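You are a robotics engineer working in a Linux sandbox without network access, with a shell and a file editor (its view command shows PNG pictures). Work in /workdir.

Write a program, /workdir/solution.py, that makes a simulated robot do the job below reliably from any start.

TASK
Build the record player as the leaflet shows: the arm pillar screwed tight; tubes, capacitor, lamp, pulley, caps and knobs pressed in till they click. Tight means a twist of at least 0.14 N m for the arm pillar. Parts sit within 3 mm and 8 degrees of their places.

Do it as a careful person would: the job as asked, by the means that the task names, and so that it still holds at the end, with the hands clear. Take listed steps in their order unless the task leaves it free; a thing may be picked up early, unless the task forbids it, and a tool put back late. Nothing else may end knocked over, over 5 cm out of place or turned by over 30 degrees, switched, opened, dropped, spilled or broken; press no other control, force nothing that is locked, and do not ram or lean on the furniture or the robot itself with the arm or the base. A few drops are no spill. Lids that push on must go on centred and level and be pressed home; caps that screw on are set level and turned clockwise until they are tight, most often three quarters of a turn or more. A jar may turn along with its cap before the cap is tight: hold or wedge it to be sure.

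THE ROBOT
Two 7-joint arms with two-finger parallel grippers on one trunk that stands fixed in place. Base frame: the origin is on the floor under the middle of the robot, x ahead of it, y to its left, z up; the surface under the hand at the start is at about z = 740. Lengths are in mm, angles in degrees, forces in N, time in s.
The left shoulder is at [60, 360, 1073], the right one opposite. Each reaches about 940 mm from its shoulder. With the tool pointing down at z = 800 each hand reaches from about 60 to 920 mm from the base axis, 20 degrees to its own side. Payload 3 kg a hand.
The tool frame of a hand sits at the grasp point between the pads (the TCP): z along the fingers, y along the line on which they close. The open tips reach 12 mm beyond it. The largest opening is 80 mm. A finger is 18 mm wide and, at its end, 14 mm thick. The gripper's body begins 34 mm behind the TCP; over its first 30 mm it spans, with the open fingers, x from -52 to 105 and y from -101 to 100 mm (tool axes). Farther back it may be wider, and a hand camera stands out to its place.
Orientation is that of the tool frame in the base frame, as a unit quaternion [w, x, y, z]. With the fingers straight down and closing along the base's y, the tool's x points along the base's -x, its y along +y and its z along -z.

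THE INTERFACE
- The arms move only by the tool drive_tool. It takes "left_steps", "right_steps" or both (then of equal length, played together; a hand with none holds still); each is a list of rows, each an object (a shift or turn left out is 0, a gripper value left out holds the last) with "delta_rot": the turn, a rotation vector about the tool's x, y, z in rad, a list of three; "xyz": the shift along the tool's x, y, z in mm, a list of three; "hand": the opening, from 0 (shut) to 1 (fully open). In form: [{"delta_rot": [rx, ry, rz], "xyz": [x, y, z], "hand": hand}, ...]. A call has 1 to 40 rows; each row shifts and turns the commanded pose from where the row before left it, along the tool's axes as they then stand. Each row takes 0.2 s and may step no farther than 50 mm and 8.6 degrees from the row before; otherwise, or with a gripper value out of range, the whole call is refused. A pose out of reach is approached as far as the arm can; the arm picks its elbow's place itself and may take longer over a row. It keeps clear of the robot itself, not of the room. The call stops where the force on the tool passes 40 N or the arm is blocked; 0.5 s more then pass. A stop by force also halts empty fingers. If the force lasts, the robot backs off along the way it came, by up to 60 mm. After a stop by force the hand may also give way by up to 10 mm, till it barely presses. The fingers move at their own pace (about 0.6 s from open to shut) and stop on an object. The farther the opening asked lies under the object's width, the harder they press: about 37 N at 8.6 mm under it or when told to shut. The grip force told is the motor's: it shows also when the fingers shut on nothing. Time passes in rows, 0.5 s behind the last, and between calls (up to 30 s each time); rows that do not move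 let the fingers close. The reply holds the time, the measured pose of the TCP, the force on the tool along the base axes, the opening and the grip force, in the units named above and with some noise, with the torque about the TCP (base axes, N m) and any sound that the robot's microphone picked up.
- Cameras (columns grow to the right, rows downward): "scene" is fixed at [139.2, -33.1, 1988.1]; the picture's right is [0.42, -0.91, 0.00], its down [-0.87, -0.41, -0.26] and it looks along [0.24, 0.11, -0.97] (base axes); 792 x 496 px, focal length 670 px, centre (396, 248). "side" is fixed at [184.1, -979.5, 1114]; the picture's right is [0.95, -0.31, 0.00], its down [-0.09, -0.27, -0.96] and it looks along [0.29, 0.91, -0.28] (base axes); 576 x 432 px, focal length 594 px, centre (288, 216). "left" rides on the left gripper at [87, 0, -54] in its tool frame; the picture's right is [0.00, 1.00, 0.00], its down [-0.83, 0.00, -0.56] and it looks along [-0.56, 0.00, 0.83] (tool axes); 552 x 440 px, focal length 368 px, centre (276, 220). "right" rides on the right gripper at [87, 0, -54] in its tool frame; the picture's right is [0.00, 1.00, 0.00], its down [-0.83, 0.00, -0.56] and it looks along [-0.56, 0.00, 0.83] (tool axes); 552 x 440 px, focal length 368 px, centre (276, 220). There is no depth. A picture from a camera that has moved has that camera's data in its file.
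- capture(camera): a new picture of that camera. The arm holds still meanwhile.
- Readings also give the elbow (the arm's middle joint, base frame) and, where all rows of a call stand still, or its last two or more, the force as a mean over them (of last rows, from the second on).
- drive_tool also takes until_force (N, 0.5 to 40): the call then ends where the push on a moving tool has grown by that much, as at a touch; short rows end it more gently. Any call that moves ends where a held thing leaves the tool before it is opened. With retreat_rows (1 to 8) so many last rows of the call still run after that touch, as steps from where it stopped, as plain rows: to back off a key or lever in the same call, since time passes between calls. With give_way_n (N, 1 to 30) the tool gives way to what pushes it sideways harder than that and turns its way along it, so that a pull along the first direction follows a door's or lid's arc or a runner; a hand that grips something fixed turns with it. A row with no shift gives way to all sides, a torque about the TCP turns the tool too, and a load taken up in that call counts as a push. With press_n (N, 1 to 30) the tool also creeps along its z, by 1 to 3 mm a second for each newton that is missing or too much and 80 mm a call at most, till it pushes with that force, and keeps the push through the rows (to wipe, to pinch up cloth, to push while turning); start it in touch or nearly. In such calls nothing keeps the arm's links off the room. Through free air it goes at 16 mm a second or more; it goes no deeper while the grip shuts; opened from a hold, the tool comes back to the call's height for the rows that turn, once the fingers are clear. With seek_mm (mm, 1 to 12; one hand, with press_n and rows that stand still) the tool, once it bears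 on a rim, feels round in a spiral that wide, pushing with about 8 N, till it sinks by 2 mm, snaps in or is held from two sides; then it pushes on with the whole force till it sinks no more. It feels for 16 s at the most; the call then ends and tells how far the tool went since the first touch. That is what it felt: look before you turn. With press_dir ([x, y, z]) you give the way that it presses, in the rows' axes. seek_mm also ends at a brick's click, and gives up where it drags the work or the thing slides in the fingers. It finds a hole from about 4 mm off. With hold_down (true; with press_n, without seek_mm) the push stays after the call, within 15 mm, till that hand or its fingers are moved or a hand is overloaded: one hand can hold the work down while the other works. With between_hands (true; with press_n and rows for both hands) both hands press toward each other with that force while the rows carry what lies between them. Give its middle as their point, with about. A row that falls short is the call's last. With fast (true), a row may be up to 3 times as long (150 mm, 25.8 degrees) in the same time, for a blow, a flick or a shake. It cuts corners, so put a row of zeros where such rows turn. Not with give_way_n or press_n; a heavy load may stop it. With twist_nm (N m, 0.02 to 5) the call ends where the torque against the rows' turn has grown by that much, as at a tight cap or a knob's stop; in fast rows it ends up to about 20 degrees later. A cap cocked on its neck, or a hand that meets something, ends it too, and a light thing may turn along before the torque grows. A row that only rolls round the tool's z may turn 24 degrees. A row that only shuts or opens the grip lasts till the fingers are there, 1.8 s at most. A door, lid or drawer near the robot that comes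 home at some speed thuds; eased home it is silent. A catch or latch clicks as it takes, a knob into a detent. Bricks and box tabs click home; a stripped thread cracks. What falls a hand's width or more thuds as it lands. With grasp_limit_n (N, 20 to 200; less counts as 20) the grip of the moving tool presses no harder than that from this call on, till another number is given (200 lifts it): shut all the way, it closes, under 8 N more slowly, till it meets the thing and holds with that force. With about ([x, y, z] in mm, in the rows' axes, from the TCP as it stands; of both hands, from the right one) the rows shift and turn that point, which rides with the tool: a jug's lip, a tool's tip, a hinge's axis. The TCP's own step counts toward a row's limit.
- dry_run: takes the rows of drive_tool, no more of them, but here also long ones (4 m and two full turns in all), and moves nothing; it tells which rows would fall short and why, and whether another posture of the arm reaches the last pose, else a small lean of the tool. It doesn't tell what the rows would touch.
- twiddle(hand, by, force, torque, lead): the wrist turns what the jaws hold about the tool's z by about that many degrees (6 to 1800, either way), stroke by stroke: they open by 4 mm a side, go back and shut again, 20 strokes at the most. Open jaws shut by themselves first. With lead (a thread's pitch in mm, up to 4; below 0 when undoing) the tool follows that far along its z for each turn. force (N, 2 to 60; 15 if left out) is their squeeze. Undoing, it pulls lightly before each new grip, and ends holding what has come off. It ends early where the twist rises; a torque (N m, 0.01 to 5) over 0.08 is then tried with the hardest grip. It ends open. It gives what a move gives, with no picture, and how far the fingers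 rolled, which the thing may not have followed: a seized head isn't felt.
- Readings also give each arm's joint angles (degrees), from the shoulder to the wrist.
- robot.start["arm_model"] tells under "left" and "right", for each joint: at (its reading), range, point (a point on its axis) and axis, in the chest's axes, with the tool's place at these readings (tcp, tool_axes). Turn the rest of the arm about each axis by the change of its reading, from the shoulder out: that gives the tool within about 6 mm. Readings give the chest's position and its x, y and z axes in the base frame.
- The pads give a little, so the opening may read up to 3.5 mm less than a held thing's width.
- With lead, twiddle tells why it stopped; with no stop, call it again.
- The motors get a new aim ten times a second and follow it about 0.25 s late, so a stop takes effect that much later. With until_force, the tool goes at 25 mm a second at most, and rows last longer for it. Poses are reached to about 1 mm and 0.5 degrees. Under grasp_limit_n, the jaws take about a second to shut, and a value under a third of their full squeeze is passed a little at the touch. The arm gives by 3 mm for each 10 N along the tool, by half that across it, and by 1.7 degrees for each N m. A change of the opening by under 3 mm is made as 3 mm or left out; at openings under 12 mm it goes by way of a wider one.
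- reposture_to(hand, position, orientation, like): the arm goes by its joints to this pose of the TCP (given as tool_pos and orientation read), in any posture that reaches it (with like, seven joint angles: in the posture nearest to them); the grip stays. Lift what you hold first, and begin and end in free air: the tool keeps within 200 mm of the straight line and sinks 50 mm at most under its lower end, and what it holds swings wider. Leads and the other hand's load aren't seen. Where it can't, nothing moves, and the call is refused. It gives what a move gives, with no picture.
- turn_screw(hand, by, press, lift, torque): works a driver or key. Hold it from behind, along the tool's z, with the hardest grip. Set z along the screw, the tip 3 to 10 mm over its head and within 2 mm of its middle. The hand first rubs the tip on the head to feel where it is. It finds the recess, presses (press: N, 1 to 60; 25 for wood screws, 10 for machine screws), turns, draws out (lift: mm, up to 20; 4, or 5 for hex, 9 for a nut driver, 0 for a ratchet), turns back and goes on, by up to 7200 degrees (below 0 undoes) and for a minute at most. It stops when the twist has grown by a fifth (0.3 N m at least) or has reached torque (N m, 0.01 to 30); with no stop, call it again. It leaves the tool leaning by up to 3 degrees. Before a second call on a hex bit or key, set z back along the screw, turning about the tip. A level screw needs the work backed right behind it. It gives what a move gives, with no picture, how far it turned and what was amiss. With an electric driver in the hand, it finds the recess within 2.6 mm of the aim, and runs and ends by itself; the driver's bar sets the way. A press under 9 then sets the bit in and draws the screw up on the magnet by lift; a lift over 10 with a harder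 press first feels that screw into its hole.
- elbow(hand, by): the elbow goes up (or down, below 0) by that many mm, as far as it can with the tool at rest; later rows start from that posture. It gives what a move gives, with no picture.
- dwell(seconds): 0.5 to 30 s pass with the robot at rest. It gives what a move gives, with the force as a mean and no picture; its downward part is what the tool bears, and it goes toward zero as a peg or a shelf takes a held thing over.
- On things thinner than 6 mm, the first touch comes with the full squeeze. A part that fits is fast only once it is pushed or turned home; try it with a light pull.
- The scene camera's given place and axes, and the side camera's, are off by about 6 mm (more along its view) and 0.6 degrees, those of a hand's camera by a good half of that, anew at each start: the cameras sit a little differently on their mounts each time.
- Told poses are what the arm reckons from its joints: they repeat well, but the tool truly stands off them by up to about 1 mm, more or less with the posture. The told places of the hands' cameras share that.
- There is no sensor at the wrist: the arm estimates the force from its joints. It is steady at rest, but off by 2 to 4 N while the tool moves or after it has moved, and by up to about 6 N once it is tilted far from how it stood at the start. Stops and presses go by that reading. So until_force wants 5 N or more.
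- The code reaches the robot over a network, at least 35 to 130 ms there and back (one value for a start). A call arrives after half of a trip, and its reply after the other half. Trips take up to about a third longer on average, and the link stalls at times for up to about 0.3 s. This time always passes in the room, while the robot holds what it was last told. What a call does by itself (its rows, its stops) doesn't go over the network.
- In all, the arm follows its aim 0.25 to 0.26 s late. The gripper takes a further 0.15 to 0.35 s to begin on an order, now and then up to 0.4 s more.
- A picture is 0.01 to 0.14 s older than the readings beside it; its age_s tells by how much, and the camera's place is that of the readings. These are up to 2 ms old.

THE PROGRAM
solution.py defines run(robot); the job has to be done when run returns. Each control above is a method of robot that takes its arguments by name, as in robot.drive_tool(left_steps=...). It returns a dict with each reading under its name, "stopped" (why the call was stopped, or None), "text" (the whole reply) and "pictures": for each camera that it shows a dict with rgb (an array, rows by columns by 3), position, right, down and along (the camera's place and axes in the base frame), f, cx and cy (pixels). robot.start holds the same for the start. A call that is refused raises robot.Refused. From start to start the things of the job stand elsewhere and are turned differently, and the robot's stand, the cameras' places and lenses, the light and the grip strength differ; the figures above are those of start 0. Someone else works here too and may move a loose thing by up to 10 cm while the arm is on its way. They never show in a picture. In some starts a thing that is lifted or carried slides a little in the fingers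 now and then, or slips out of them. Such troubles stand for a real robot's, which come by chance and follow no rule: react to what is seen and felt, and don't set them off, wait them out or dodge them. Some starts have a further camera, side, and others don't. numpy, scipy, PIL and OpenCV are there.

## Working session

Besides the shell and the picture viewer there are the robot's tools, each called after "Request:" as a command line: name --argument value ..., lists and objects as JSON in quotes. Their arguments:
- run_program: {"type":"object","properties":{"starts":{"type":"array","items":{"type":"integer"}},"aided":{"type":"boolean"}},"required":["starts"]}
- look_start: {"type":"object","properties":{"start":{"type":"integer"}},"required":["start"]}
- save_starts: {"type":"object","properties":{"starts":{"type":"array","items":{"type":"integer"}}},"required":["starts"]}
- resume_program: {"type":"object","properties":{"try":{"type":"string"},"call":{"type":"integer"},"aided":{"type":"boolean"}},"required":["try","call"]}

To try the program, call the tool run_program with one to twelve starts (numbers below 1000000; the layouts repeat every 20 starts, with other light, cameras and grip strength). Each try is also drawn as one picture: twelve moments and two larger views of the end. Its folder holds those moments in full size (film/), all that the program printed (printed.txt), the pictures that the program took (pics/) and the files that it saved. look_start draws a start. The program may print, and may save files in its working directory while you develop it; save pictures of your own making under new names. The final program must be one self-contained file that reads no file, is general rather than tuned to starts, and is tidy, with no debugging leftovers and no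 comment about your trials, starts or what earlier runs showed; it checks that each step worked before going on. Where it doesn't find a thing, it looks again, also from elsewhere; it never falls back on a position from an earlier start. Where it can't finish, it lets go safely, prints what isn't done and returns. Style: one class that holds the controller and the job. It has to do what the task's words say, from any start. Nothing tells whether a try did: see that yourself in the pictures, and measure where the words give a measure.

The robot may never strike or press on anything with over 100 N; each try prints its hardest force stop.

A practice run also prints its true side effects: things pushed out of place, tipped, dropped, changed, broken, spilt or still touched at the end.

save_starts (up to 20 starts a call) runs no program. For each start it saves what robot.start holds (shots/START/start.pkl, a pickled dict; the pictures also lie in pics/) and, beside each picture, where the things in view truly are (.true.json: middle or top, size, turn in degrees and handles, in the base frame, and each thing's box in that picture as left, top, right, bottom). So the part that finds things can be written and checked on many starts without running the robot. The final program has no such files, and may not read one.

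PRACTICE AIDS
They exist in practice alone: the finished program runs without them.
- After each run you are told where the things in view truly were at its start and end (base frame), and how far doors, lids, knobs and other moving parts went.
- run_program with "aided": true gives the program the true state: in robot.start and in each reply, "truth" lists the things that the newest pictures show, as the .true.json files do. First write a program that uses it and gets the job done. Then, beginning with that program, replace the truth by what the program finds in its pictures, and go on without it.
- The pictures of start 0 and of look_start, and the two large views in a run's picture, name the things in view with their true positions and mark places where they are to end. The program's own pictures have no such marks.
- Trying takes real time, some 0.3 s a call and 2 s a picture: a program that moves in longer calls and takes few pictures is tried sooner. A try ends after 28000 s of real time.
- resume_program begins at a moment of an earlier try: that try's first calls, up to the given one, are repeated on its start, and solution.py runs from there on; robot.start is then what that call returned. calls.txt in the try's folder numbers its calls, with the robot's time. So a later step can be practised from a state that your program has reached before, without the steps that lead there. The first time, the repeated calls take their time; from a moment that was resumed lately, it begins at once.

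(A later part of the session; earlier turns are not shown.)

```bash
cd /workdir; cat src/40_arms.py src/45_look.py
```

```text
    # ------------------------------------------------------------------ the arms' geometry

    def read_arm(self, side, sign):
        model, chest = self.robot.start["arm_model"][side], np.array(self.robot.start["chest position"])
        axes = unit(np.array(model["axis"]))
        tool = Rotation.from_matrix(np.array(model["tool_axes"]).T).as_matrix()
        return Record(side=side, sign=sign, zero=np.radians(model["at"]), limits=np.radians(model["range"]),
                      points=chest + model["point"], axes=axes, tcp=chest + model["tcp"], tool=tool, load=None)

    @staticmethod
    def forward(arm, q):
        """For rows of joint angles: the tool's places and axes, and the joints' points and axes."""
        R, shift = np.tile(np.eye(3), (len(q), 1, 1)), np.zeros((len(q), 3))
        points, axes = [], []
        for point, axis, angle in zip(arm.points, arm.axes, (q - arm.zero).T):
            points.append(R @ point + shift)
            axes.append(R @ axis)
            R = R @ spin(np.outer(angle, axis))
            shift = points[-1] - R @ point
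        return R @ arm.tcp + shift, R @ arm.tool, np.stack(points, 1), np.stack(axes, 1)

    def inverse(self, arm, p, R, q, rounds=30):
        """Joint angles that give the tool's poses, found from q on with its swivel kept, and whether they do."""
        swivel = q[:, 2].copy()
        for left in range(rounds, -1, -1):
            tool_p, tool_R, points, axes = self.forward(arm, q)
            error = np.c_[(p - tool_p) / 300, rotvec(R @ tool_R.swapaxes(1, 2))]
            if left:
                J = np.concatenate([np.cross(axes, tool_p[:, None] - points) / 300, axes], 2).swapaxes(1, 2)
                wish = np.zeros_like(q)
                wish[:, 2] = 0.4 * (swivel - q[:, 2]) * (left > 4)
                rest = error[..., None] - J @ wish[..., None]
                step = wish + (J.swapaxes(1, 2) @ np.linalg.solve(J @ J.swapaxes(1, 2) + 1e-3 * np.eye(6), rest))[..., 0]
                q = np.clip(q + step / np.maximum(1, np.abs(step).max(1, keepdims=True) / 0.4), *arm.limits.T)
        return q, np.linalg.norm(error, axis=1) < 0.003

    def postures(self, arm, p, R):
        """The easiest posture for each of the tool's poses, and what it costs (inf where there is none)."""
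        swivels = (0.0, -0.6, 0.6)
        p, R = np.tile(p, (len(swivels), 1)), np.tile(R, (len(swivels), 1, 1))
        q = np.tile(NEAT_POSTURE, (len(p), 1))
        wrist = p - 200 * R[:, :, 2] - arm.points[0]
        q[:, 0] = np.arctan2(wrist[:, 1], wrist[:, 0]) * arm.axes[0, 2]
        _, tool, _, axes = self.forward(arm, q)
        rest = tool.swapaxes(1, 2) @ R
        roll = np.arctan2(rest[:, 1, 0] - rest[:, 0, 1], rest[:, 0, 0] + rest[:, 1, 1])
        middle = arm.limits[6].mean()
        q[:, 6] = (roll * (axes[0, 6] @ tool[0, :, 2]) - middle + np.pi) % (2 * np.pi) - np.pi + middle
        q[:, 2] = np.repeat(swivels, len(p) // len(swivels))
        q, reached = self.inverse(arm, p, R, q)
        cost = np.where(reached, self.strain(arm, q), np.inf).reshape(len(swivels), -1)
        best, poses = cost.argmin(0), np.arange(cost.shape[1])
        return q.reshape(len(swivels), -1, 7)[best, poses], cost[best, poses]

    @staticmethod
    def strain(arm, q):
        """The cost of postures: joints near their limits, a straight wrist or elbow, a twisted arm."""
        spare = np.degrees(np.minimum(q - arm.limits[:, 0], arm.limits[:, 1] - q))
        spare[:, 3] = np.minimum(spare[:, 3], np.degrees(q[:, 3]) - 24)
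        spare[:, 5] = np.minimum(spare[:, 5], np.degrees(q[:, 5]) - 10)
        cost = 2 * np.exp(-spare / 8).sum(1) + 0.5 * q[:, 2] ** 2 + 0.15 * q[:, 4] ** 2 + 0.02 * (q[:, 6] - arm.limits[6].mean()) ** 2
        return np.where(spare.min(1) > 4, cost, np.inf)

    # ------------------------------------------------------------------ keeping clear

    def distance(self, points, things, most=60.0):
        """The distance of points from the nearest of the things (below 0 inside), up to a limit."""
        flat = points.reshape(-1, 3)
        nearest = np.full(len(flat), most)
        span_low, span_high = flat.min(0) - most, flat.max(0) + most
        for thing in things:
            low, high = self.bounds(thing.shape)
            middle, half = thing.p + thing.R @ (low + high) / 2, np.abs(thing.R) @ (high - low) / 2
            if (middle + half < span_low).any() or (middle - half > span_high).any():
                continue
            near = np.flatnonzero((np.abs(flat - middle) < half + most).all(1))
            x, y, z = ((flat[near] - thing.p) @ thing.R).T
            best = nearest[near]
            for s in thing.shape:
                gaps = [np.maximum(s.low[2] - z, z - s.high[2])]
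                if s.round:
                    gaps.append(np.hypot(x - s.at[0], y - s.at[1]) - max(s.r0, s.r1))
                else:
                    gaps += [np.maximum(s.low[0] - x, x - s.high[0]), np.maximum(s.low[1] - y, y - s.high[1])]
                outside = np.sqrt(sum(np.maximum(gap, 0) ** 2 for gap in gaps))
                best = np.minimum(best, np.where(outside > 0, outside, np.max(gaps, 0)))
            nearest[near] = best
        return nearest.reshape(points.shape[:-1])

    @staticmethod
    def skin(shape, step):
        """Points all over the surface of a shape."""
        points = []
        for s in shape:
            lines = [np.linspace(low, high, math.ceil((high - low) / step) + 1) for low, high in zip(s.low, s.high)]
            grid = np.stack(np.meshgrid(*lines), -1).reshape(-1, 3)
            grid = grid[((grid == s.low) | (grid == s.high)).any(1)]
            if s.round:
                out = grid[:, :2] - s.at
                grid[:, :2] = s.at + unit(out) * np.abs(out).max(1, keepdims=True)
            points.append(grid)
        return np.vstack(points)

    def arm_balls(self, arm, q):
        """The middles (posture, ball, xyz) and the radii of balls that enclose the arm, the hand's last."""
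        p, R, points, axes = self.forward(arm, q)
        backward = {4: points[:, 3] - points[:, 4], 6: -R[:, :, 2]}
        for joint, way in backward.items():
            axes[:, joint] *= np.sign((axes[:, joint] * way).sum(1, keepdims=True))
        middles = [points[:, joint] + along * axes[:, axis] for joint, axis, along, _ in ARM_BALLS]
        return np.stack(middles + [p - 60 * R[:, :, 2]], 1), np.array([ball[3] for ball in ARM_BALLS] + [125.0])

    def arm_gaps(self, arm, q, things, other_q=None):
        """How far the arm's links stay from everything, the other arm included, in each posture."""
        other = self.other(arm)
        middles, radii = self.arm_balls(arm, q)
        links = np.minimum(self.distance(middles[:, :-1], things + self.surroundings, 160.0), middles[:, :-1, 2] - self.table)
        links[:, :3] = np.minimum(links[:, :3], self.distance(middles[:, :3], self.columns, 160.0))
        others, other_radii = self.arm_balls(other, (other.rest if other_q is None else other_q)[None])
        apart = np.linalg.norm(middles[:, :, None] - others[0], axis=3) - other_radii - 30
        return np.minimum((links - radii[:-1]).min(1), (apart.min(2) - radii).min(1))

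    def gaps(self, points, p, R, things, most=25.0):
        """How far points of the tool stay from the table and from the things, in each of its poses."""
        placed = p[:, None] + points @ R.swapaxes(1, 2)
        return placed[..., 2].min(1) - self.table, self.distance(placed, things + self.surroundings + self.columns, most).min(1)

    def other(self, arm):
        return next(other for other in self.arms if other is not arm)

    def path_gaps(self, arm, q, other_q):
        """How far the whole arm, with its hand and load, stays from everything in each posture."""
        points = [self.skin(HAND + mirrored(arm.width, FINGERTIP + STEM), 16.0)]
        if arm.load:
            points.append(self.skin(arm.load.shape, 10.0) @ arm.load.R.T + arm.load.p)
        p, R = self.forward(arm, q)[:2]
        things = self.things()
        return np.min([*self.gaps(np.vstack(points), p, R, things, 60.0), self.arm_gaps(arm, q, things, other_q)], 0)

    # ------------------------------------------------------------------ moving

    def absorb(self, reply):
        for arm in self.arms:
            w, x, y, z = reply[f"{arm.side}_orientation"]
            arm.p, arm.R = np.array(reply[f"{arm.side}_tool_pos"], float), Rotation.from_quat([x, y, z, w]).as_matrix()
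            arm.q, arm.width = np.radians(reply[f"{arm.side}_joint angles"]), reply[f"{arm.side}_grip_width"]
            arm.force = np.array(reply[f"{arm.side}_contact_force"])
        return reply

    def command(self, control, **arguments):
        try:
            return self.absorb(getattr(self.robot, control)(**arguments))
        except self.robot.Refused as refusal:
            raise Trouble(f"{control} was refused: {refusal}") from refusal

    def drive(self, arm, rows, **stops):
        return self.command("drive_tool", **{f"{arm.side}_steps": rows}, **stops)

    def pause(self, arm, rows=1):
        return self.drive(arm, [{"xyz": [0, 0, 0]}] * rows)

    def glide(self, arm, p, R=None, step=30.0, **stops):
        """Moves the tool along a straight line; gives the reply."""
        rotation = np.zeros(3) if R is None else rotvec(arm.R.T @ R)
        count = max(1, math.ceil(np.linalg.norm(p - arm.p) / step), math.ceil(np.degrees(np.linalg.norm(rotation)) / 6))
        rows = [{"xyz": ((p - arm.p) / count @ arm.R @ spin(rotation * row / count)).tolist(),
                 "delta_rot": (rotation / count).tolist()} for row in range(count)]
        for first in range(0, count, 40):
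            reply = self.drive(arm, rows[first:first + 40], **stops)
            if reply["stopped"]:
                break
        return reply

    def move(self, arm, p, R=None, **stops):
        """Moves the tool straight through free air."""
        if self.glide(arm, p, R, **stops)["stopped"]:
            raise Trouble("the hand met something on its way")

    def lower(self, arm, p, R, force=8.0):
        """Goes down slowly, the last of the way gently; tells how far short of the place something stopped it."""
        for height, step in ((5.0, CAUTIOUS), (0.0, GENTLE)):
            if arm.p[2] > p[2] + height and self.glide(arm, p + height * UP, R, step, until_force=force)["stopped"]:
                return arm.p[2] - p[2]
        return 0.0

    def approach(self, arm, p, R):
        """Goes slowly to a place where nothing should be."""
        if self.glide(arm, p, R, CAUTIOUS, until_force=10)["stopped"]:
            raise Trouble("the hand met something on its way down")

    def rise(self, arm, height):
        """Goes straight up, slowly at first."""
        top = arm.p + height * UP
        self.glide(arm, arm.p + min(height, 24) * UP, step=4)
        self.glide(arm, top, step=15)

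    def aim(self, arm, p, R):
        """Brings the tool to a pose as exactly as it goes."""
        for _ in range(4):
            if np.linalg.norm(p - arm.p) < 0.25 and np.degrees(np.linalg.norm(rotvec(arm.R.T @ R))) < 0.25:
                break
            self.move(arm, p, R, step=CAUTIOUS)
            self.pause(arm, 2)

    def set_opening(self, arm, opening, **limits):
        self.drive(arm, [{"hand": float(np.clip(opening / 80, 0, 1))}], **limits)

    def raised(self, arm, q, height):
        """The posture in which the tool stands higher up, drawn in as far as it has to be."""
        p, R = self.forward(arm, q[None])[:2]
        inward = unit((arm.points[0] - p[0]) * [1, 1, 0])
        targets = np.r_[p[0, :2], max(p[0, 2], height)] + np.outer([0, 40, 90], inward)
        found, reached = self.inverse(arm, targets, np.tile(R, (3, 1, 1)), np.tile(q, (3, 1)))
        return found[reached][0] if reached.any() else q

    def travel(self, arm, goal):
        """Brings the arm into a posture by the first route that keeps well clear of everything."""
        other = self.other(arm)
        if goal is not arm.rest and np.abs(other.q - other.rest).max() > 0.1:
            self.travel(other, other.rest)
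        best_margin, best = -np.inf, None
        for route in self.routes(arm, arm.q, goal):
            legs = [np.linspace(a, b, 2 + int(np.abs(b - a).max() / 0.05)) for a, b in zip(route, route[1:])]
            path = np.vstack(legs)
            gaps, p = self.path_gaps(arm, path, other.q), self.forward(arm, path)[0]
            near_ends = [gaps[end] - 3 + 0.1 * np.linalg.norm(p - p[end], axis=1) for end in (0, -1)]
            margin = (gaps - np.minimum(np.min(near_ends, 0), 45.0)).min()
            if margin > best_margin:
                best_margin, best, least = margin, route, gaps.min()
            if margin > 0:
                break
        if best_margin < 0 and least < 10:
            raise Trouble("there is no clear way for the arm")
        for a, b in zip(best, best[1:]):
            for q in np.linspace(a, b, 2 + int(np.abs(b - a).max() / 1.2))[1:]:
                self.reposture(arm, q)

    def routes(self, arm, start, goal):
        yield [start, goal]
        for height in self.table + np.array([230.0, 340.0]):
            up, over = self.raised(arm, start, height), self.raised(arm, goal, height)
            yield from ([start, up, goal], [start, over, goal], [start, up, over, goal])
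        for roll in (up[6], over[6]):
            yield [start, up, np.r_[arm.rest[:6], roll], over, goal]

    def reposture(self, arm, q):
        if np.abs(q - arm.q).max() > 0.01:
            p, R = self.forward(arm, q[None])[:2]
            x, y, z, w = Rotation.from_matrix(R[0]).as_quat().tolist()
            reply = self.command("reposture_to", hand=arm.side, position=p[0].tolist(), orientation=[w, x, y, z],
                                 like=np.degrees(q).tolist())
            if reply["stopped"]:
                raise Trouble(f"the arm was stopped on its way: {reply['stopped']}")

    def park(self):
        for arm in sorted(self.arms, key=lambda arm: -arm.sign * arm.p[1]):
            self.travel(arm, arm.rest)

    # ------------------------------------------------------------------ looking

    def read_camera(self, arm):
        """Where the hand's camera is said to sit in the tool's frame."""
        picture = self.robot.start["pictures"][arm.side]
        axes = Rotation.from_matrix(np.array([picture["right"], picture["down"], picture["along"]]).T).as_matrix()
        return Record(p=(picture["position"] - arm.p) @ arm.R, R=arm.R.T @ axes)

    def look(self, arm):
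        """Takes a picture with the arm's camera."""
        picture = self.robot.capture(camera=arm.side)["pictures"][arm.side]
        self.keep(arm, picture)  #D
        return self.view_of(arm, picture)

    def view_of(self, arm, picture):
        rgb = picture["rgb"].astype(np.float32)
        view = Record(arm=arm, rgb=rgb, log=np.log(rgb + 8), smooth=cv2.GaussianBlur(rgb, (0, 0), 1.5) + 8,
                      f=picture["f"], centre=np.array([picture["cx"], picture["cy"]]) - 0.5,
                      fingers=Record(shape=mirrored(arm.width, FINGER_SEEN), p=arm.p, R=arm.R))
        self.mount(view)
        return view

    @staticmethod
    def mount(view):
        """Puts a view's camera on the hand, as well as its place there is known."""
        tool, camera = view.fingers, view.arm.camera
        view.p, view.R = tool.p + tool.R @ camera.p, tool.R @ camera.R

    def look_from(self, arm, q):
        self.travel(arm, q)
        self.pause(arm, 2)
        return self.look(arm)

    def survey(self):
        """Pictures of the whole table from high above."""
        views = []
        for arm in self.arms:
            for x, y, tilt, yaw in ((420, 470, 32, 0), (570, 470, 12, 0), (540, 150, 12, -15), (420, 150, 32, -15)):
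                R = turn("z", yaw * arm.sign) @ turn("y", tilt) @ TOOL_DOWN
                p = np.array([x, y * arm.sign, self.table + 410]) - R @ arm.camera.p
                views.append(self.look_from(arm, self.postures(arm, p[None], R[None])[0][0]))
        return views

    def look_at(self, target, distance, yaw=None, slant=0.0, arms=None):
        """A picture of a point from the nearest clear pose to the wished one, or None.

        yaw is the heading of the camera's view, slant how far it looks ahead instead of straight down.
        """
        grid = np.stack(np.meshgrid(np.arange(-180, 180, 20.0), [-10, 0, 12, 24, 34], [1, 1.3]), -1).reshape(-1, 3)
        R = turn("z", grid[:, :1]) @ turn("y", 34 - grid[:, 1:2]) @ TOOL_DOWN
        wish = np.abs(grid[:, 1] - slant) / 20 + 3 * (grid[:, 2] - 1)
        if yaw is not None:
            wish += np.abs((grid[:, 0] - yaw + 180) % 360 - 180) / 25
        found = []
        for arm in arms or self.arms:
            p = target - R @ arm.camera.p - distance * grid[:, 2:] * (R @ arm.camera.R[:, 2])
            q, cost = self.postures(arm, p, R)
            cost += wish + np.linalg.norm(p - arm.p, axis=1) / 2000
            found += [(cost[k], arm, q[k]) for k in np.flatnonzero(np.isfinite(cost))]
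        for _, arm, q in sorted(found, key=lambda item: item[0]):
            eye = self.forward(arm, q[None])[0] + self.forward(arm, q[None])[1] @ arm.camera.p
            sight = np.linspace(eye[0], target, 20)[:-2]
            if self.path_gaps(arm, q[None], self.other(arm).rest)[0] > 25 and self.distance(sight, self.things()[:2]).min() > 5:
                return self.look_from(arm, q)
        return None

    def scan(self, yaw=0.0, slant=0.0):
        """Pictures of the table all round the chassis, near enough to tell the parts apart."""
        spots = [(170, 490), (0, 490), (-170, 490), (-170, 260), (0, 260), (170, 260), (170, 80), (-190, 80)]
        views = [self.look_at(self.deck.p + self.deck.R @ [x, y * arm.sign, -DECK_HEIGHT], 280, yaw * arm.sign, slant, [arm])
                 for arm in self.arms for x, y in spots]
        return [view for view in views if view]

    def calibrate(self):
        """Finds how both cameras truly sit, and with that the chassis, from views of it all round."""
        places = []
        for arm in self.arms:
            views = [self.look_at(self.deck.p + self.deck.R @ [20, 20 * arm.sign, 0], distance, yaw, slant, [arm])
                     for yaw, slant, distance in ((0, 0, 270), (80, 34, 250), (-80, 34, 250), (-130 * arm.sign, 0, 230), (0, 34, 220))]
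            places += self.adjust_camera(arm, [view for view in views if view])
        self.deck.p = np.mean([deck.p for deck in places], 0)
        self.deck.R = Rotation.from_matrix([deck.R for deck in places]).mean().as_matrix()
        self.deck.R = turn("z", np.degrees(rotvec(self.deck.R)[2]))
        self.table = self.deck.p[2] - DECK_HEIGHT

    def adjust_camera(self, arm, views):
        """Sets the camera so that the chassis is level and alike in all views and the pads are in their place."""
        sights = []
        for view in views:
            deck = copy(self.deck)
            self.fit([view], deck, [], (4, 4, 4, 1, 1, 1), (16, 12, 8, 6))
            if self.fit([view], deck, [], (4, 4, 4, 1, 1, 1), (4, 3, 2, 1.5)) > 0.6:
                sights.append((view, (deck.p - view.p) @ view.R, view.R.T @ deck.R))
        if len(sights) < 3:
            raise Trouble("the chassis doesn't show well enough to set the camera by")
        told = arm.camera

        def misfit(x, pads):
            arm.camera = camera = Record(p=told.p + x[:3], R=told.R @ spin(np.radians(x[3:6])))
            errors = [x[:3] / 3, x[3:6] / 0.5]
            if pads:
                errors += [(camera.p + camera.R @ pads.p) / 0.15, [np.degrees(rotvec(camera.R @ pads.R)[2]) / 0.07]]
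            for view, p, R in sights:
                self.mount(view)
                errors += [(view.p + view.R @ p - self.deck.p - x[6:9]) / 0.5,
                           (np.degrees(rotvec(view.R @ R @ self.deck.R.T)) - x[9] * UP) / 0.1]
            return np.concatenate(errors)

        pads = None
        for _ in range(2):
            misfit(least_squares(misfit, np.zeros(10), loss="soft_l1", args=[pads]).x, pads)
            pads = pads or self.find_pads([view for view, _, _ in sights])
        return [Record(p=view.p + view.R @ p, R=view.R @ R) for view, p, R in sights]

    def find_pads(self, views):
        """The tool's pose in the camera's frame, by the outer edges of the pads, which all the views share."""
        view, tool = copy(views[0]), views[0].fingers
        view.rgb = np.mean([view.rgb for view in views], 0)
        view.smooth = np.mean([view.smooth for view in views], 0)
        low, high = self.bounds(tool.shape[:2])
        pads = Record(shape=[box(*zip(low, high), BLACK)], p=tool.p, R=tool.R)
        gap = box(*zip(low + [-1, 8, -1], high + [1, -8, 1]), GREY)
        for reach in (14, 12, 9, 6, 4, 3, 2, 1.5):
            view.fingers = Record(shape=[gap] + tool.shape[4:], p=pads.p, R=pads.R)
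            self.fit([view], pads, [], (1, 1, 1, 0, 0, 0.3), (reach,), tool.R)
        return Record(p=(pads.p - view.p) @ view.R, R=view.R.T @ pads.R)
```

```bash
cd /workdir; cat src/50_plan.py src/60_handle.py src/70_job.py
```

```text
    # ------------------------------------------------------------------ choosing grasps

    @cache
    def holds(self, name):
        """The ways to hold a kind of part firmly, in groups of one orientation: the tool's poses in its frame."""
        model, groups = KINDS[name], []
        body = Record(shape=HAND, p=np.zeros(3), R=np.eye(3))
        surface = self.skin(model.shape[:3] if name == "platter" else model.shape, 3.0)
        for grip in model.grips:
            fingers = Record(shape=mirrored(grip.width, FINGERTIP + STEM), p=np.zeros(3), R=np.eye(3))
            line = grip.at + np.outer(np.arange(grip.z0 + 0.25, grip.z1, 0.5), UP)
            heights = np.arange(grip.z0, grip.z1 + 9, 1.0 if grip.z1 - grip.z0 < 22 else 2.5)
            shifts = np.stack(np.meshgrid([0.0, -2.5, 2.5, -5.0, 5.0, -7.0, 7.0], 0.0, heights), -1).reshape(-1, 3)
            places = grip.at + shifts @ turn("z", grip.yaw).T
            near = surface[np.linalg.norm(surface[:, :2] - grip.at[:2], axis=1) < 45]
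            for pitch in range(-90, 91, 5) if name != "platter" else range(-10, 21, 5):
                R = turn("z", grip.yaw) @ turn("y", pitch) @ TOOL_DOWN
                local = (line - places[:, None]) @ R
                touch = (np.abs(local[..., 0]) < 8) & (local[..., 2] > -6) & (local[..., 2] < 11)
                length = touch.sum(1) / 2
                middle = (local * touch[..., None]).sum(1) / np.maximum(touch.sum(1), 1)[:, None]
                cost = grip.cost + 5 * np.exp(-(length - 4) / 2.5) + ((middle - [0, 0, 3]) ** 2).sum(1) / 40
                cost += np.abs(shifts[:, 0]) / 10 + places[:, 2] / 60 + abs(pitch - 4) / 30
                good = np.flatnonzero(length >= 4)
                own = (near - places[good, None]) @ R
                good = good[(self.distance(own, [body], 5.0).min(1) > 4) & (self.distance(own, [fingers], 1.0).min(1) > -0.7)]
                if len(good):
                    groups.append(Record(R=R, p=places[good], cost=cost[good], width=grip.width, firm=grip.cost < SHAKY))
        return sorted(groups, key=lambda group: group.cost.min())

    def rough_holds(self, part):
        """Holds askew or by the ends, which do for shifting a round part that lies on its side."""
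        surface, groups = self.skin(part.shape, 2.0), []
        length, across = np.ptp(surface[:, 2]), np.ptp(surface[:, 0])
        for skew in range(15, 360, 15):
            R = turn("x", skew) @ turn("y", -90) @ TOOL_DOWN
            if length > 1.6 * across and 30 < min(skew % 180, -skew % 180) < 90:
                continue
            middle = np.mean(self.bounds(part.shape), 0)
            local = (surface - middle) @ R
            between = local[np.abs(local[:, 0]) < 11, 1]
            places = middle + R[:, 1] * (between.min() + between.max()) / 2 - np.outer(np.arange(0.0, 8.0), R[:, 2])
            cost = SHAKY + 3 * abs(math.sin(math.radians(2 * skew))) + np.arange(8) / 4
            if np.ptp(between) + 2 * GAP <= 80:
                groups.append(Record(R=R, p=places, cost=cost, width=np.ptp(between), firm=False))
        return groups

    @staticmethod
    def ways(part):
        """The orientations that come to the same for a resting part; on a free spot any heading will do."""
        symmetry, anyhow = KINDS[part.name].symmetry, getattr(part, "anyhow", False)
        headings = turn("z", np.arange(0, 360, 10.0)[:, None])
        if not symmetry and abs(part.R[2, 2]) > 0.9:
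            return part.R @ headings
        if symmetry:
            ways = part.R @ turn("z", np.arange(0, 360, 360 / symmetry)[:, None])
        else:
            level = unit(np.cross(UP, part.R[:, 2]))
            rolls = np.add.outer([0, 180], [0] if anyhow else [0, -6, 6, -12, 12, -18, 18]).reshape(-1, 1)
            ways = np.column_stack([np.cross(level, part.R[:, 2]), level, part.R[:, 2]]) @ turn("z", rolls)
        return (headings[::2, None] @ ways).reshape(-1, 3, 3) if anyhow else ways

    def relief(self, middle, things, half=260):
        """The height of everything round a point, a cell to the mm, widened by each of the margins."""
        eye = Record(p=np.r_[middle[:2], 1e5], R=np.diag([1.0, -1.0, -1.0]), f=1e5 - self.table, centre=np.full(2, half))
        pixels = np.stack(np.meshgrid(*[np.arange(2 * half + 1.0)] * 2), -1).reshape(-1, 2)
        depth = self.cast(eye, pixels, things)[0]
        heights = (eye.p[2] + depth * self.rays(eye, pixels)[:, 2]).reshape(2 * half + 1, -1).astype(np.float32)
        widened = {margin: cv2.dilate(heights, cv2.getStructuringElement(cv2.MORPH_ELLIPSE, (2 * margin + 1,) * 2))
                   for margin in (1, 2, 4, 7, 12)}
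        return Record(middle=middle, half=half, heights=widened, top=heights.max())

    @staticmethod
    def headroom(relief, margin, points):
        """How far the lowest of each set of points stays above the widened relief."""
        column = np.clip(points[..., 0] - relief.middle[0] + relief.half + 0.5, 0, 2 * relief.half).astype(int)
        row = np.clip(relief.middle[1] - points[..., 1] + relief.half + 0.5, 0, 2 * relief.half).astype(int)
        return (points[..., 2] - relief.heights[margin][row, column]).min(-1)

    @cache
    def finger_skin(self, opening):
        return self.skin(mirrored(opening, FINGERTIP + STEM), 4.5)

    def crowding(self, relief, p, R, opening):
        """What it costs to bring the hand straight down to each of these places (inf where it would touch)."""
        cost = np.zeros(len(p))
        groups = [(self.hand_skin[::17], [(2, 2.0, np.inf)]),
                  (self.finger_skin(opening), [(1, 0.7, np.inf), (2, 1.2, 0.7), (4, 0.7, 0.7), (7, 0.7, 0.4)]),
                  (self.hand_skin, [(2, 2.0, np.inf), (4, 4.0, 1.5), (7, 7.0, 0.8), (12, 12.0, 0.4)])]
        for points, levels in groups:
            points = points @ R.T
            points = points[points[:, 2] < relief.top + 12 - p[:, 2].min()]
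            left = np.flatnonzero(np.isfinite(cost))
            if len(points) and len(left):
                placed = (p[left, None] + points).astype(np.float32)
                for margin, room, price in levels:
                    cost[left[self.headroom(relief, margin, placed) < room]] += price
        return cost

    def stations(self, part, relief, hold, unseen):
        """For each way round of a resting part and each place of a hold: the cost of having the hand there."""
        costs = []
        for R in self.ways(part):
            p, tool = part.p + hold.p @ R.T, R @ hold.R
            cost = np.full(len(p), np.inf)
            if tool[2, 2] < -0.1 and abs(tool[2, 1]) < 0.35:
                cost = self.crowding(relief, p, tool, hold.width + 2 * GAP) + 10 * abs(tool[2, 1])
                eye = p + tool @ self.arms[0].camera.p + NEAR * UP
                sight = eye[:, None] + np.linspace(0, 0.85, 25)[:, None] * (p - eye)[:, None]
                cost += unseen * (self.headroom(relief, 2, sight) < 5)
            costs.append(cost)
        return np.array(costs)

    def plan(self, part, goal, others, worst=np.inf, rough=False):
        """The cheapest way for one hand to take a part and set it in the goal's pose, or None."""
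        ends = [(part, self.relief(part.p, others), 2.0), (goal, self.relief(goal.p, others), 0.0)]
        holds, best = [hold for hold in self.holds(part.name) if hold.firm or rough], None
        if rough and not KINDS[part.name].symmetry and max(abs(part.R[2, 2]), abs(goal.R[2, 2])) < 0.9:
            holds += self.rough_holds(part)
        for hold in map(copy, holds):
            costs = []
            for thing, relief, unseen in ends:
                hopeful = hold.cost + sum(cost.min(0) for cost in costs) < worst
                hold.p, hold.cost, costs = hold.p[hopeful], hold.cost[hopeful], [cost[:, hopeful] for cost in costs]
                if hopeful.any():
                    costs.append(self.stations(thing, relief, hold, unseen))
            if len(hold.p) and (hold.cost + costs[0].min(0) + costs[1].min(0)).min() < worst:
                for arm in self.arms:
                    found = self.best_postures(arm, hold, [part, goal], costs, others)
                    if found and found.cost < worst:
                        best, worst = found, found.cost
        if best:
            best.gaps = [self.widest_gap(best, end[0].p, way, end[1]) for end, way in zip(ends, best.ways)]
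        return best

    def best_postures(self, arm, hold, things, costs, others):
        """Adds the arm's part to the costs of a hold's stations, and picks the cheapest pair of them."""
        place, chosen = np.argmin(hold.cost + costs[0].min(0) + costs[1].min(0)), []
        for thing, cost in zip(things, costs):
            ways = self.ways(thing)
            free = np.flatnonzero(np.isfinite(cost).any(1))
            p, R = thing.p + ways[free] @ hold.p[place], ways[free] @ hold.R
            q, strain = self.postures(arm, p, R)
            above, reached = self.inverse(arm, p + HOVER * UP, R, q, 10)
            gaps = np.minimum(self.arm_gaps(arm, q, others), self.arm_gaps(arm, above, others))
            strain += self.strain(arm, above) / 2 + np.where(reached & (gaps > 8), 2 * np.exp(-np.abs(gaps) / 15), np.inf)
            total = cost[free] + strain[:, None]
            chosen.append((total.min(0), ways[free][total.argmin(0)], above[total.argmin(0)]))
        total = hold.cost + chosen[0][0] + chosen[1][0]
        place = total.argmin()
        if not np.isfinite(total[place]):
            return None
        return Record(arm=arm, cost=total[place], p=hold.p[place], R=hold.R, width=hold.width, firm=hold.firm, goal=things[1],
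                      ways=[end[1][place] for end in chosen], hovers=[end[2][place] for end in chosen])

    def widest_gap(self, plan, place, way, relief):
        """The most room beside each pad that brings the fingers no nearer to anything than is safe."""
        gaps = [min(gap, (80 - plan.width) / 2) for gap in (8.0, 6.0, 4.5, GAP)]
        costs = [self.crowding(relief, (place + way @ plan.p)[None], way @ plan.R, plan.width + 2 * gap)[0] for gap in gaps]
        return next(gap for gap, cost in zip(gaps, costs) if cost <= costs[-1] + 0.5)

    def free_spots(self, part, others):
        """Open places on the table beside the chassis, the handiest first."""
        grid = np.stack(np.meshgrid(np.arange(-140, 121, 20), np.r_[-520:-279:20, 280:521:20], -DECK_HEIGHT), -1).reshape(-1, 3)
        spots = self.deck.p + grid @ self.deck.R.T
        room = self.distance(spots + 10 * UP, others, 150.0) - np.ptp(self.bounds(part.shape), axis=0).max() / 2
        merit = np.minimum(room, 100) - np.linalg.norm(spots - part.p, axis=1) / 20 - np.linalg.norm(grid - [-30, 0, 0], axis=1) / 30
        chosen = []
        for spot in spots[room > 25][np.argsort(-merit[room > 25])]:
            if len(chosen) < 4 and all(np.linalg.norm(spot - other) > 100 for other in chosen):
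                chosen.append(spot)
        return chosen

    def plan_move(self, part, seat):
        """A plan to the seat if there is a good one, else to a spot on the table from which there will be."""
        others = self.things(but=part)
        seat = copy(seat)
        seat.p = seat.p + seat.step.short * UP
        best = self.plan(part, seat, others)
        worst = best.cost - RELAY if best else np.inf
        R, height = self.usual_pose(part.name)
        for spot in self.free_spots(part, others) if worst > 4 else ():
            rest = Record(name=part.name, shape=part.shape, p=np.r_[spot[:2], height], R=R, anyhow=True, step=None)
            second = self.plan(rest, seat, others, worst)
            if second:
                rest.R, rest.anyhow = second.ways[0], False
                first = self.plan(part, rest, others, worst - second.cost + SHAKY, rough=True)
                if first:
                    first.then = second  #D
                    return first
        return best

    def seat(self, step):
        """The pose in which a step's part is to end."""
        base = next(thing for thing in [self.deck] + self.built if thing.name == step.on)
        return Record(name=step.name, shape=KINDS[step.name].shape, p=base.p + base.R @ step.place,
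                      R=base.R @ turn("z", step.yaw), base=base, step=step)

    # ------------------------------------------------------------------ handling parts

    def recheck(self, arm, part):
        """Looks at a part from the hand that is about to take it, and sets its pose right."""
        self.pause(arm, 2)
        view = self.look(arm)
        self.balance(view, self.things())
        seen = self.polish([view], part, self.things(but=part))
        self.log('recheck', part.name, seen.sure, seen.p - part.p, np.degrees(rotvec(seen.R @ part.R.T))[2])  #D
        if seen.sure < SURE / 2:
            self.loose = [other for other in self.loose if other is not part]
            raise Trouble(f"the {part.name} isn't where it was")
        moved = np.linalg.norm(seen.p - part.p) > 6 or np.trace(seen.R.T @ part.R) < 2.97
        part.p, part.R = seen.p, seen.R
        if moved:
            raise Trouble(f"the {part.name} lies differently from what was planned for")
        return part

    def pick(self, part, plan):
        arm, part.R = plan.arm, plan.ways[0]
        self.travel(arm, plan.hovers[0])
        self.set_opening(arm, plan.width + 2 * plan.gaps[0], grasp_limit_n=200)
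        for _ in range(2):
            self.recheck(arm, part)
            p, R = part.p + part.R @ plan.p, part.R @ plan.R
            self.approach(arm, p + NEAR * UP, R)
        self.aim(arm, p + NEAR * UP, R)
        short = self.lower(arm, p, R)
        if short > 1.5:
            raise Trouble(f"the fingers met something beside the {part.name}")
        self.pause(arm, 2)
        self.log('at grasp', short, (arm.p - p) @ R)  #D
        load = Record(name=part.name, shape=part.shape, p=(part.p - arm.p) @ arm.R, R=plan.R.T)
        load.p[1] = (-plan.p @ plan.R)[1]
        reply = self.drive(arm, [{"hand": 0.0}])
        self.log('grip', arm.width, plan.width, reply[arm.side + '_grasp_force'], arm.force)  #D
        if arm.width < plan.width - 5 if plan.firm else arm.width < 2:
            raise Trouble(f"the fingers missed the {part.name}")
        arm.load, load.width = load, arm.width
        self.loose = [other for other in self.loose if other is not part]
        self.rise(arm, HOVER)

    @staticmethod
    def carried(arm):
        """The load in the base frame."""
        return Record(name=arm.load.name, shape=arm.load.shape, p=arm.p + arm.R @ arm.load.p, R=arm.R @ arm.load.R)

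    @staticmethod
    def carrying(arm, goal, height):
        """The tool's pose that has the load at a height above the goal."""
        R = goal.R @ arm.load.R.T
        return goal.p + height * UP - R @ arm.load.p, R

    def see_load(self, arm, view):
        """Measures how the part lies between the pads."""
        part = self.carried(arm)
        share = self.fit([view], part, self.things(), (2, 0.3, 1, 0.3, 3, 0.3), (10, 6, 4, 3, 2, 1.5), arm.R, arm.p)
        p, R = (part.p - arm.p) @ arm.R, arm.R.T @ part.R
        self.log('load', share, p - arm.load.p, np.degrees(rotvec(R @ arm.load.R.T)), arm.width)  #D
        arm.load.p, arm.load.R = p, R

    def see_seat(self, arm, view, seat):
        """Measures where the seat lies for this hand in this posture."""
        base = copy(seat.base)
        others = self.things(but=seat.base) + ([self.carried(arm)] if arm.load else [])
        share = self.fit([view], base, others, (1, 1, 0.2, 0, 0, 0), (6, 4, 3, 2, 1.5))
        self.log('seat', share, base.p - seat.base.p)  #D
        if share > 0.4:
            seat.p = seat.p + base.p - seat.base.p

    def press(self, arm, force, rows=10, **more):
        """Pushes straight down; gives the reply."""
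        reply = self.drive(arm, [{"xyz": [0, 0, 0]}] * rows, press_n=force, press_dir=(-arm.R[2]).tolist(), **more)
        return reply

    def insert(self, plan, seat):
        arm, step, seat.R = plan.arm, seat.step, plan.ways[1]
        self.travel(arm, plan.hovers[1])
        self.approach(arm, *self.carrying(arm, seat, step.lead + 10))
        self.pause(arm, 2)
        view = self.look(arm)
        self.see_load(arm, view)
        self.see_seat(arm, view, seat)
        self.aim(arm, *self.carrying(arm, seat, step.lead + 4))
        height = lambda: self.carried(arm).p - seat.p  #D
        note = lambda reply: [l for l in reply['text'].splitlines() if not l.startswith(('left', 'right', 'time', 'chest', 'stops so'))]  #D
        for floor, step_mm in ((step.lead - 4, GENTLE), (5, CAUTIOUS), (step.short or -3, GENTLE)):
            if height()[2] > floor >= (step.short or -3):
                reply = self.glide(arm, *self.carrying(arm, seat, floor), step_mm, until_force=8)
                if reply["stopped"]:
                    break
        self.log('met', bool(reply["stopped"]), height(), arm.force, [l for l in note(reply) if 'stopped in row' not in l and 'changed by' not in l])  #D
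        if height()[2] > step.lead - 2.5:
            reply = self.press(arm, 12, 1, seek_mm=3)
            self.log('seek', height(), arm.force, note(reply))  #D
        if not step.short:
            for force in (12, 28) if step.clicks else (12,):
                reply = self.press(arm, force)
                self.log('press', force, height(), arm.force, note(reply))  #D
        self.look(arm)  #D
        self.release(arm, plan.gaps[1])

    def release(self, arm, gap):
        self.set_opening(arm, arm.load.width + 2 * gap + 1)
        arm.load = None
        self.rise(arm, HOVER)

    def put_down(self, plan):
        """Lays the load on a free spot of the table."""
        arm, rest = plan.arm, plan.goal
        rest.R = plan.ways[1]
        self.travel(arm, plan.hovers[1])
        self.approach(arm, *self.carrying(arm, rest, 12))
        self.lower(arm, *self.carrying(arm, rest, -0.5), 6)
        self.loose.append(self.carried(arm))
        self.loose[-1].p[2] = rest.p[2]
        self.release(arm, plan.gaps[1])

    def push_home(self, seat):
        """Presses on a part's top with the shut fingertips."""
        top = seat.p + self.bounds(seat.shape)[1][2] * UP + FINGERTIP[0][2][1] * UP
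        arm, q = self.top_down(top, 0.0, self.things())
        self.travel(arm, q)
        self.set_opening(arm, 0)
        R = arm.R
        self.approach(arm, top + (seat.step.short + 6) * UP, R)
        self.aim(arm, top + (seat.step.short + 6) * UP, R)
        short = self.lower(arm, top - 2 * UP, R)
        self.log('top', short, arm.p - top)  #D
        for force in (12, 28):
            reply = self.press(arm, force)
            self.log('push', force, arm.p - top, arm.force, [l for l in reply['text'].splitlines() if not l.startswith(('left', 'right', 'time', 'chest', 'stops so'))])  #D
        self.rise(arm, HOVER)

    def top_down(self, p, opening, others):
        """The arm and the posture above a point from which the upright hand best comes down on it."""
        relief, R = self.relief(p, others), turn("z", np.arange(0, 360, 10.0)[:, None]) @ TOOL_DOWN
        crowding = np.concatenate([self.crowding(relief, p[None], way, opening) for way in R])
        found = []
        for arm in self.arms:
            q, cost = self.postures(arm, np.tile(p, (len(R), 1)), R)
            above, reached = self.inverse(arm, np.tile(p + HOVER * UP, (len(R), 1)), R, q, 10)
            cost += crowding + self.strain(arm, above) + np.where(reached & (self.arm_gaps(arm, q, others) > 8), 0, np.inf)
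            found.append((cost.min(), arm, above[cost.argmin()]))
        cost, arm, q = min(found, key=lambda item: item[0])
        if not np.isfinite(cost):
            raise Trouble("the hand can't come down there")
        return arm, q

    def tighten(self, seat):
        """Turns the pillar down on its stud."""
        p = seat.p + 34 * UP
        arm, q = self.top_down(p, 38.0, self.things())
        self.travel(arm, q)
        self.set_opening(arm, 38)
        R = arm.R
        self.approach(arm, p + 45 * UP, R)
        self.pause(arm, 2)
        self.look(arm)  #D
        self.aim(arm, p + 45 * UP, R)
        self.lower(arm, p, R)
        for _ in range(2):
            reply = self.command("twiddle", hand=arm.side, by=900, force=30, torque=0.25, lead=1.25)
            self.log('twiddle', arm.p - p, reply[arm.side + '_wrist_torque'], [l for l in reply['text'].splitlines() if not l.startswith(('left', 'right', 'time', 'chest', 'stops so'))])  #D
        self.rise(arm, HOVER)

    # ------------------------------------------------------------------ the job

    def install(self, step):
        for _ in range(4):
            seat = self.seat(step)
            parts = [part for part in self.loose if part.name == step.name]
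            part = parts[0]
            plan = self.plan_move(part, seat)
            if not plan:
                raise Trouble(f"there is no way to take the {step.name}")
            self.log('PLAN', step.name, plan.arm.side, plan.cost, 'pitch', np.degrees(np.arctan2(plan.R[2, 0], -plan.R[2, 2])), plan.p, plan.width, plan.gaps, 'seat' if plan.goal.step else 'relay')  #D
            self.pick(part, plan)
            if plan.goal.step:
                self.insert(plan, seat)
                if step.short:
                    self.push_home(seat)
                if step.name == "arm pillar":
                    self.tighten(seat)
                self.built.append(self.seat(step))
                return
            self.put_down(plan)
```

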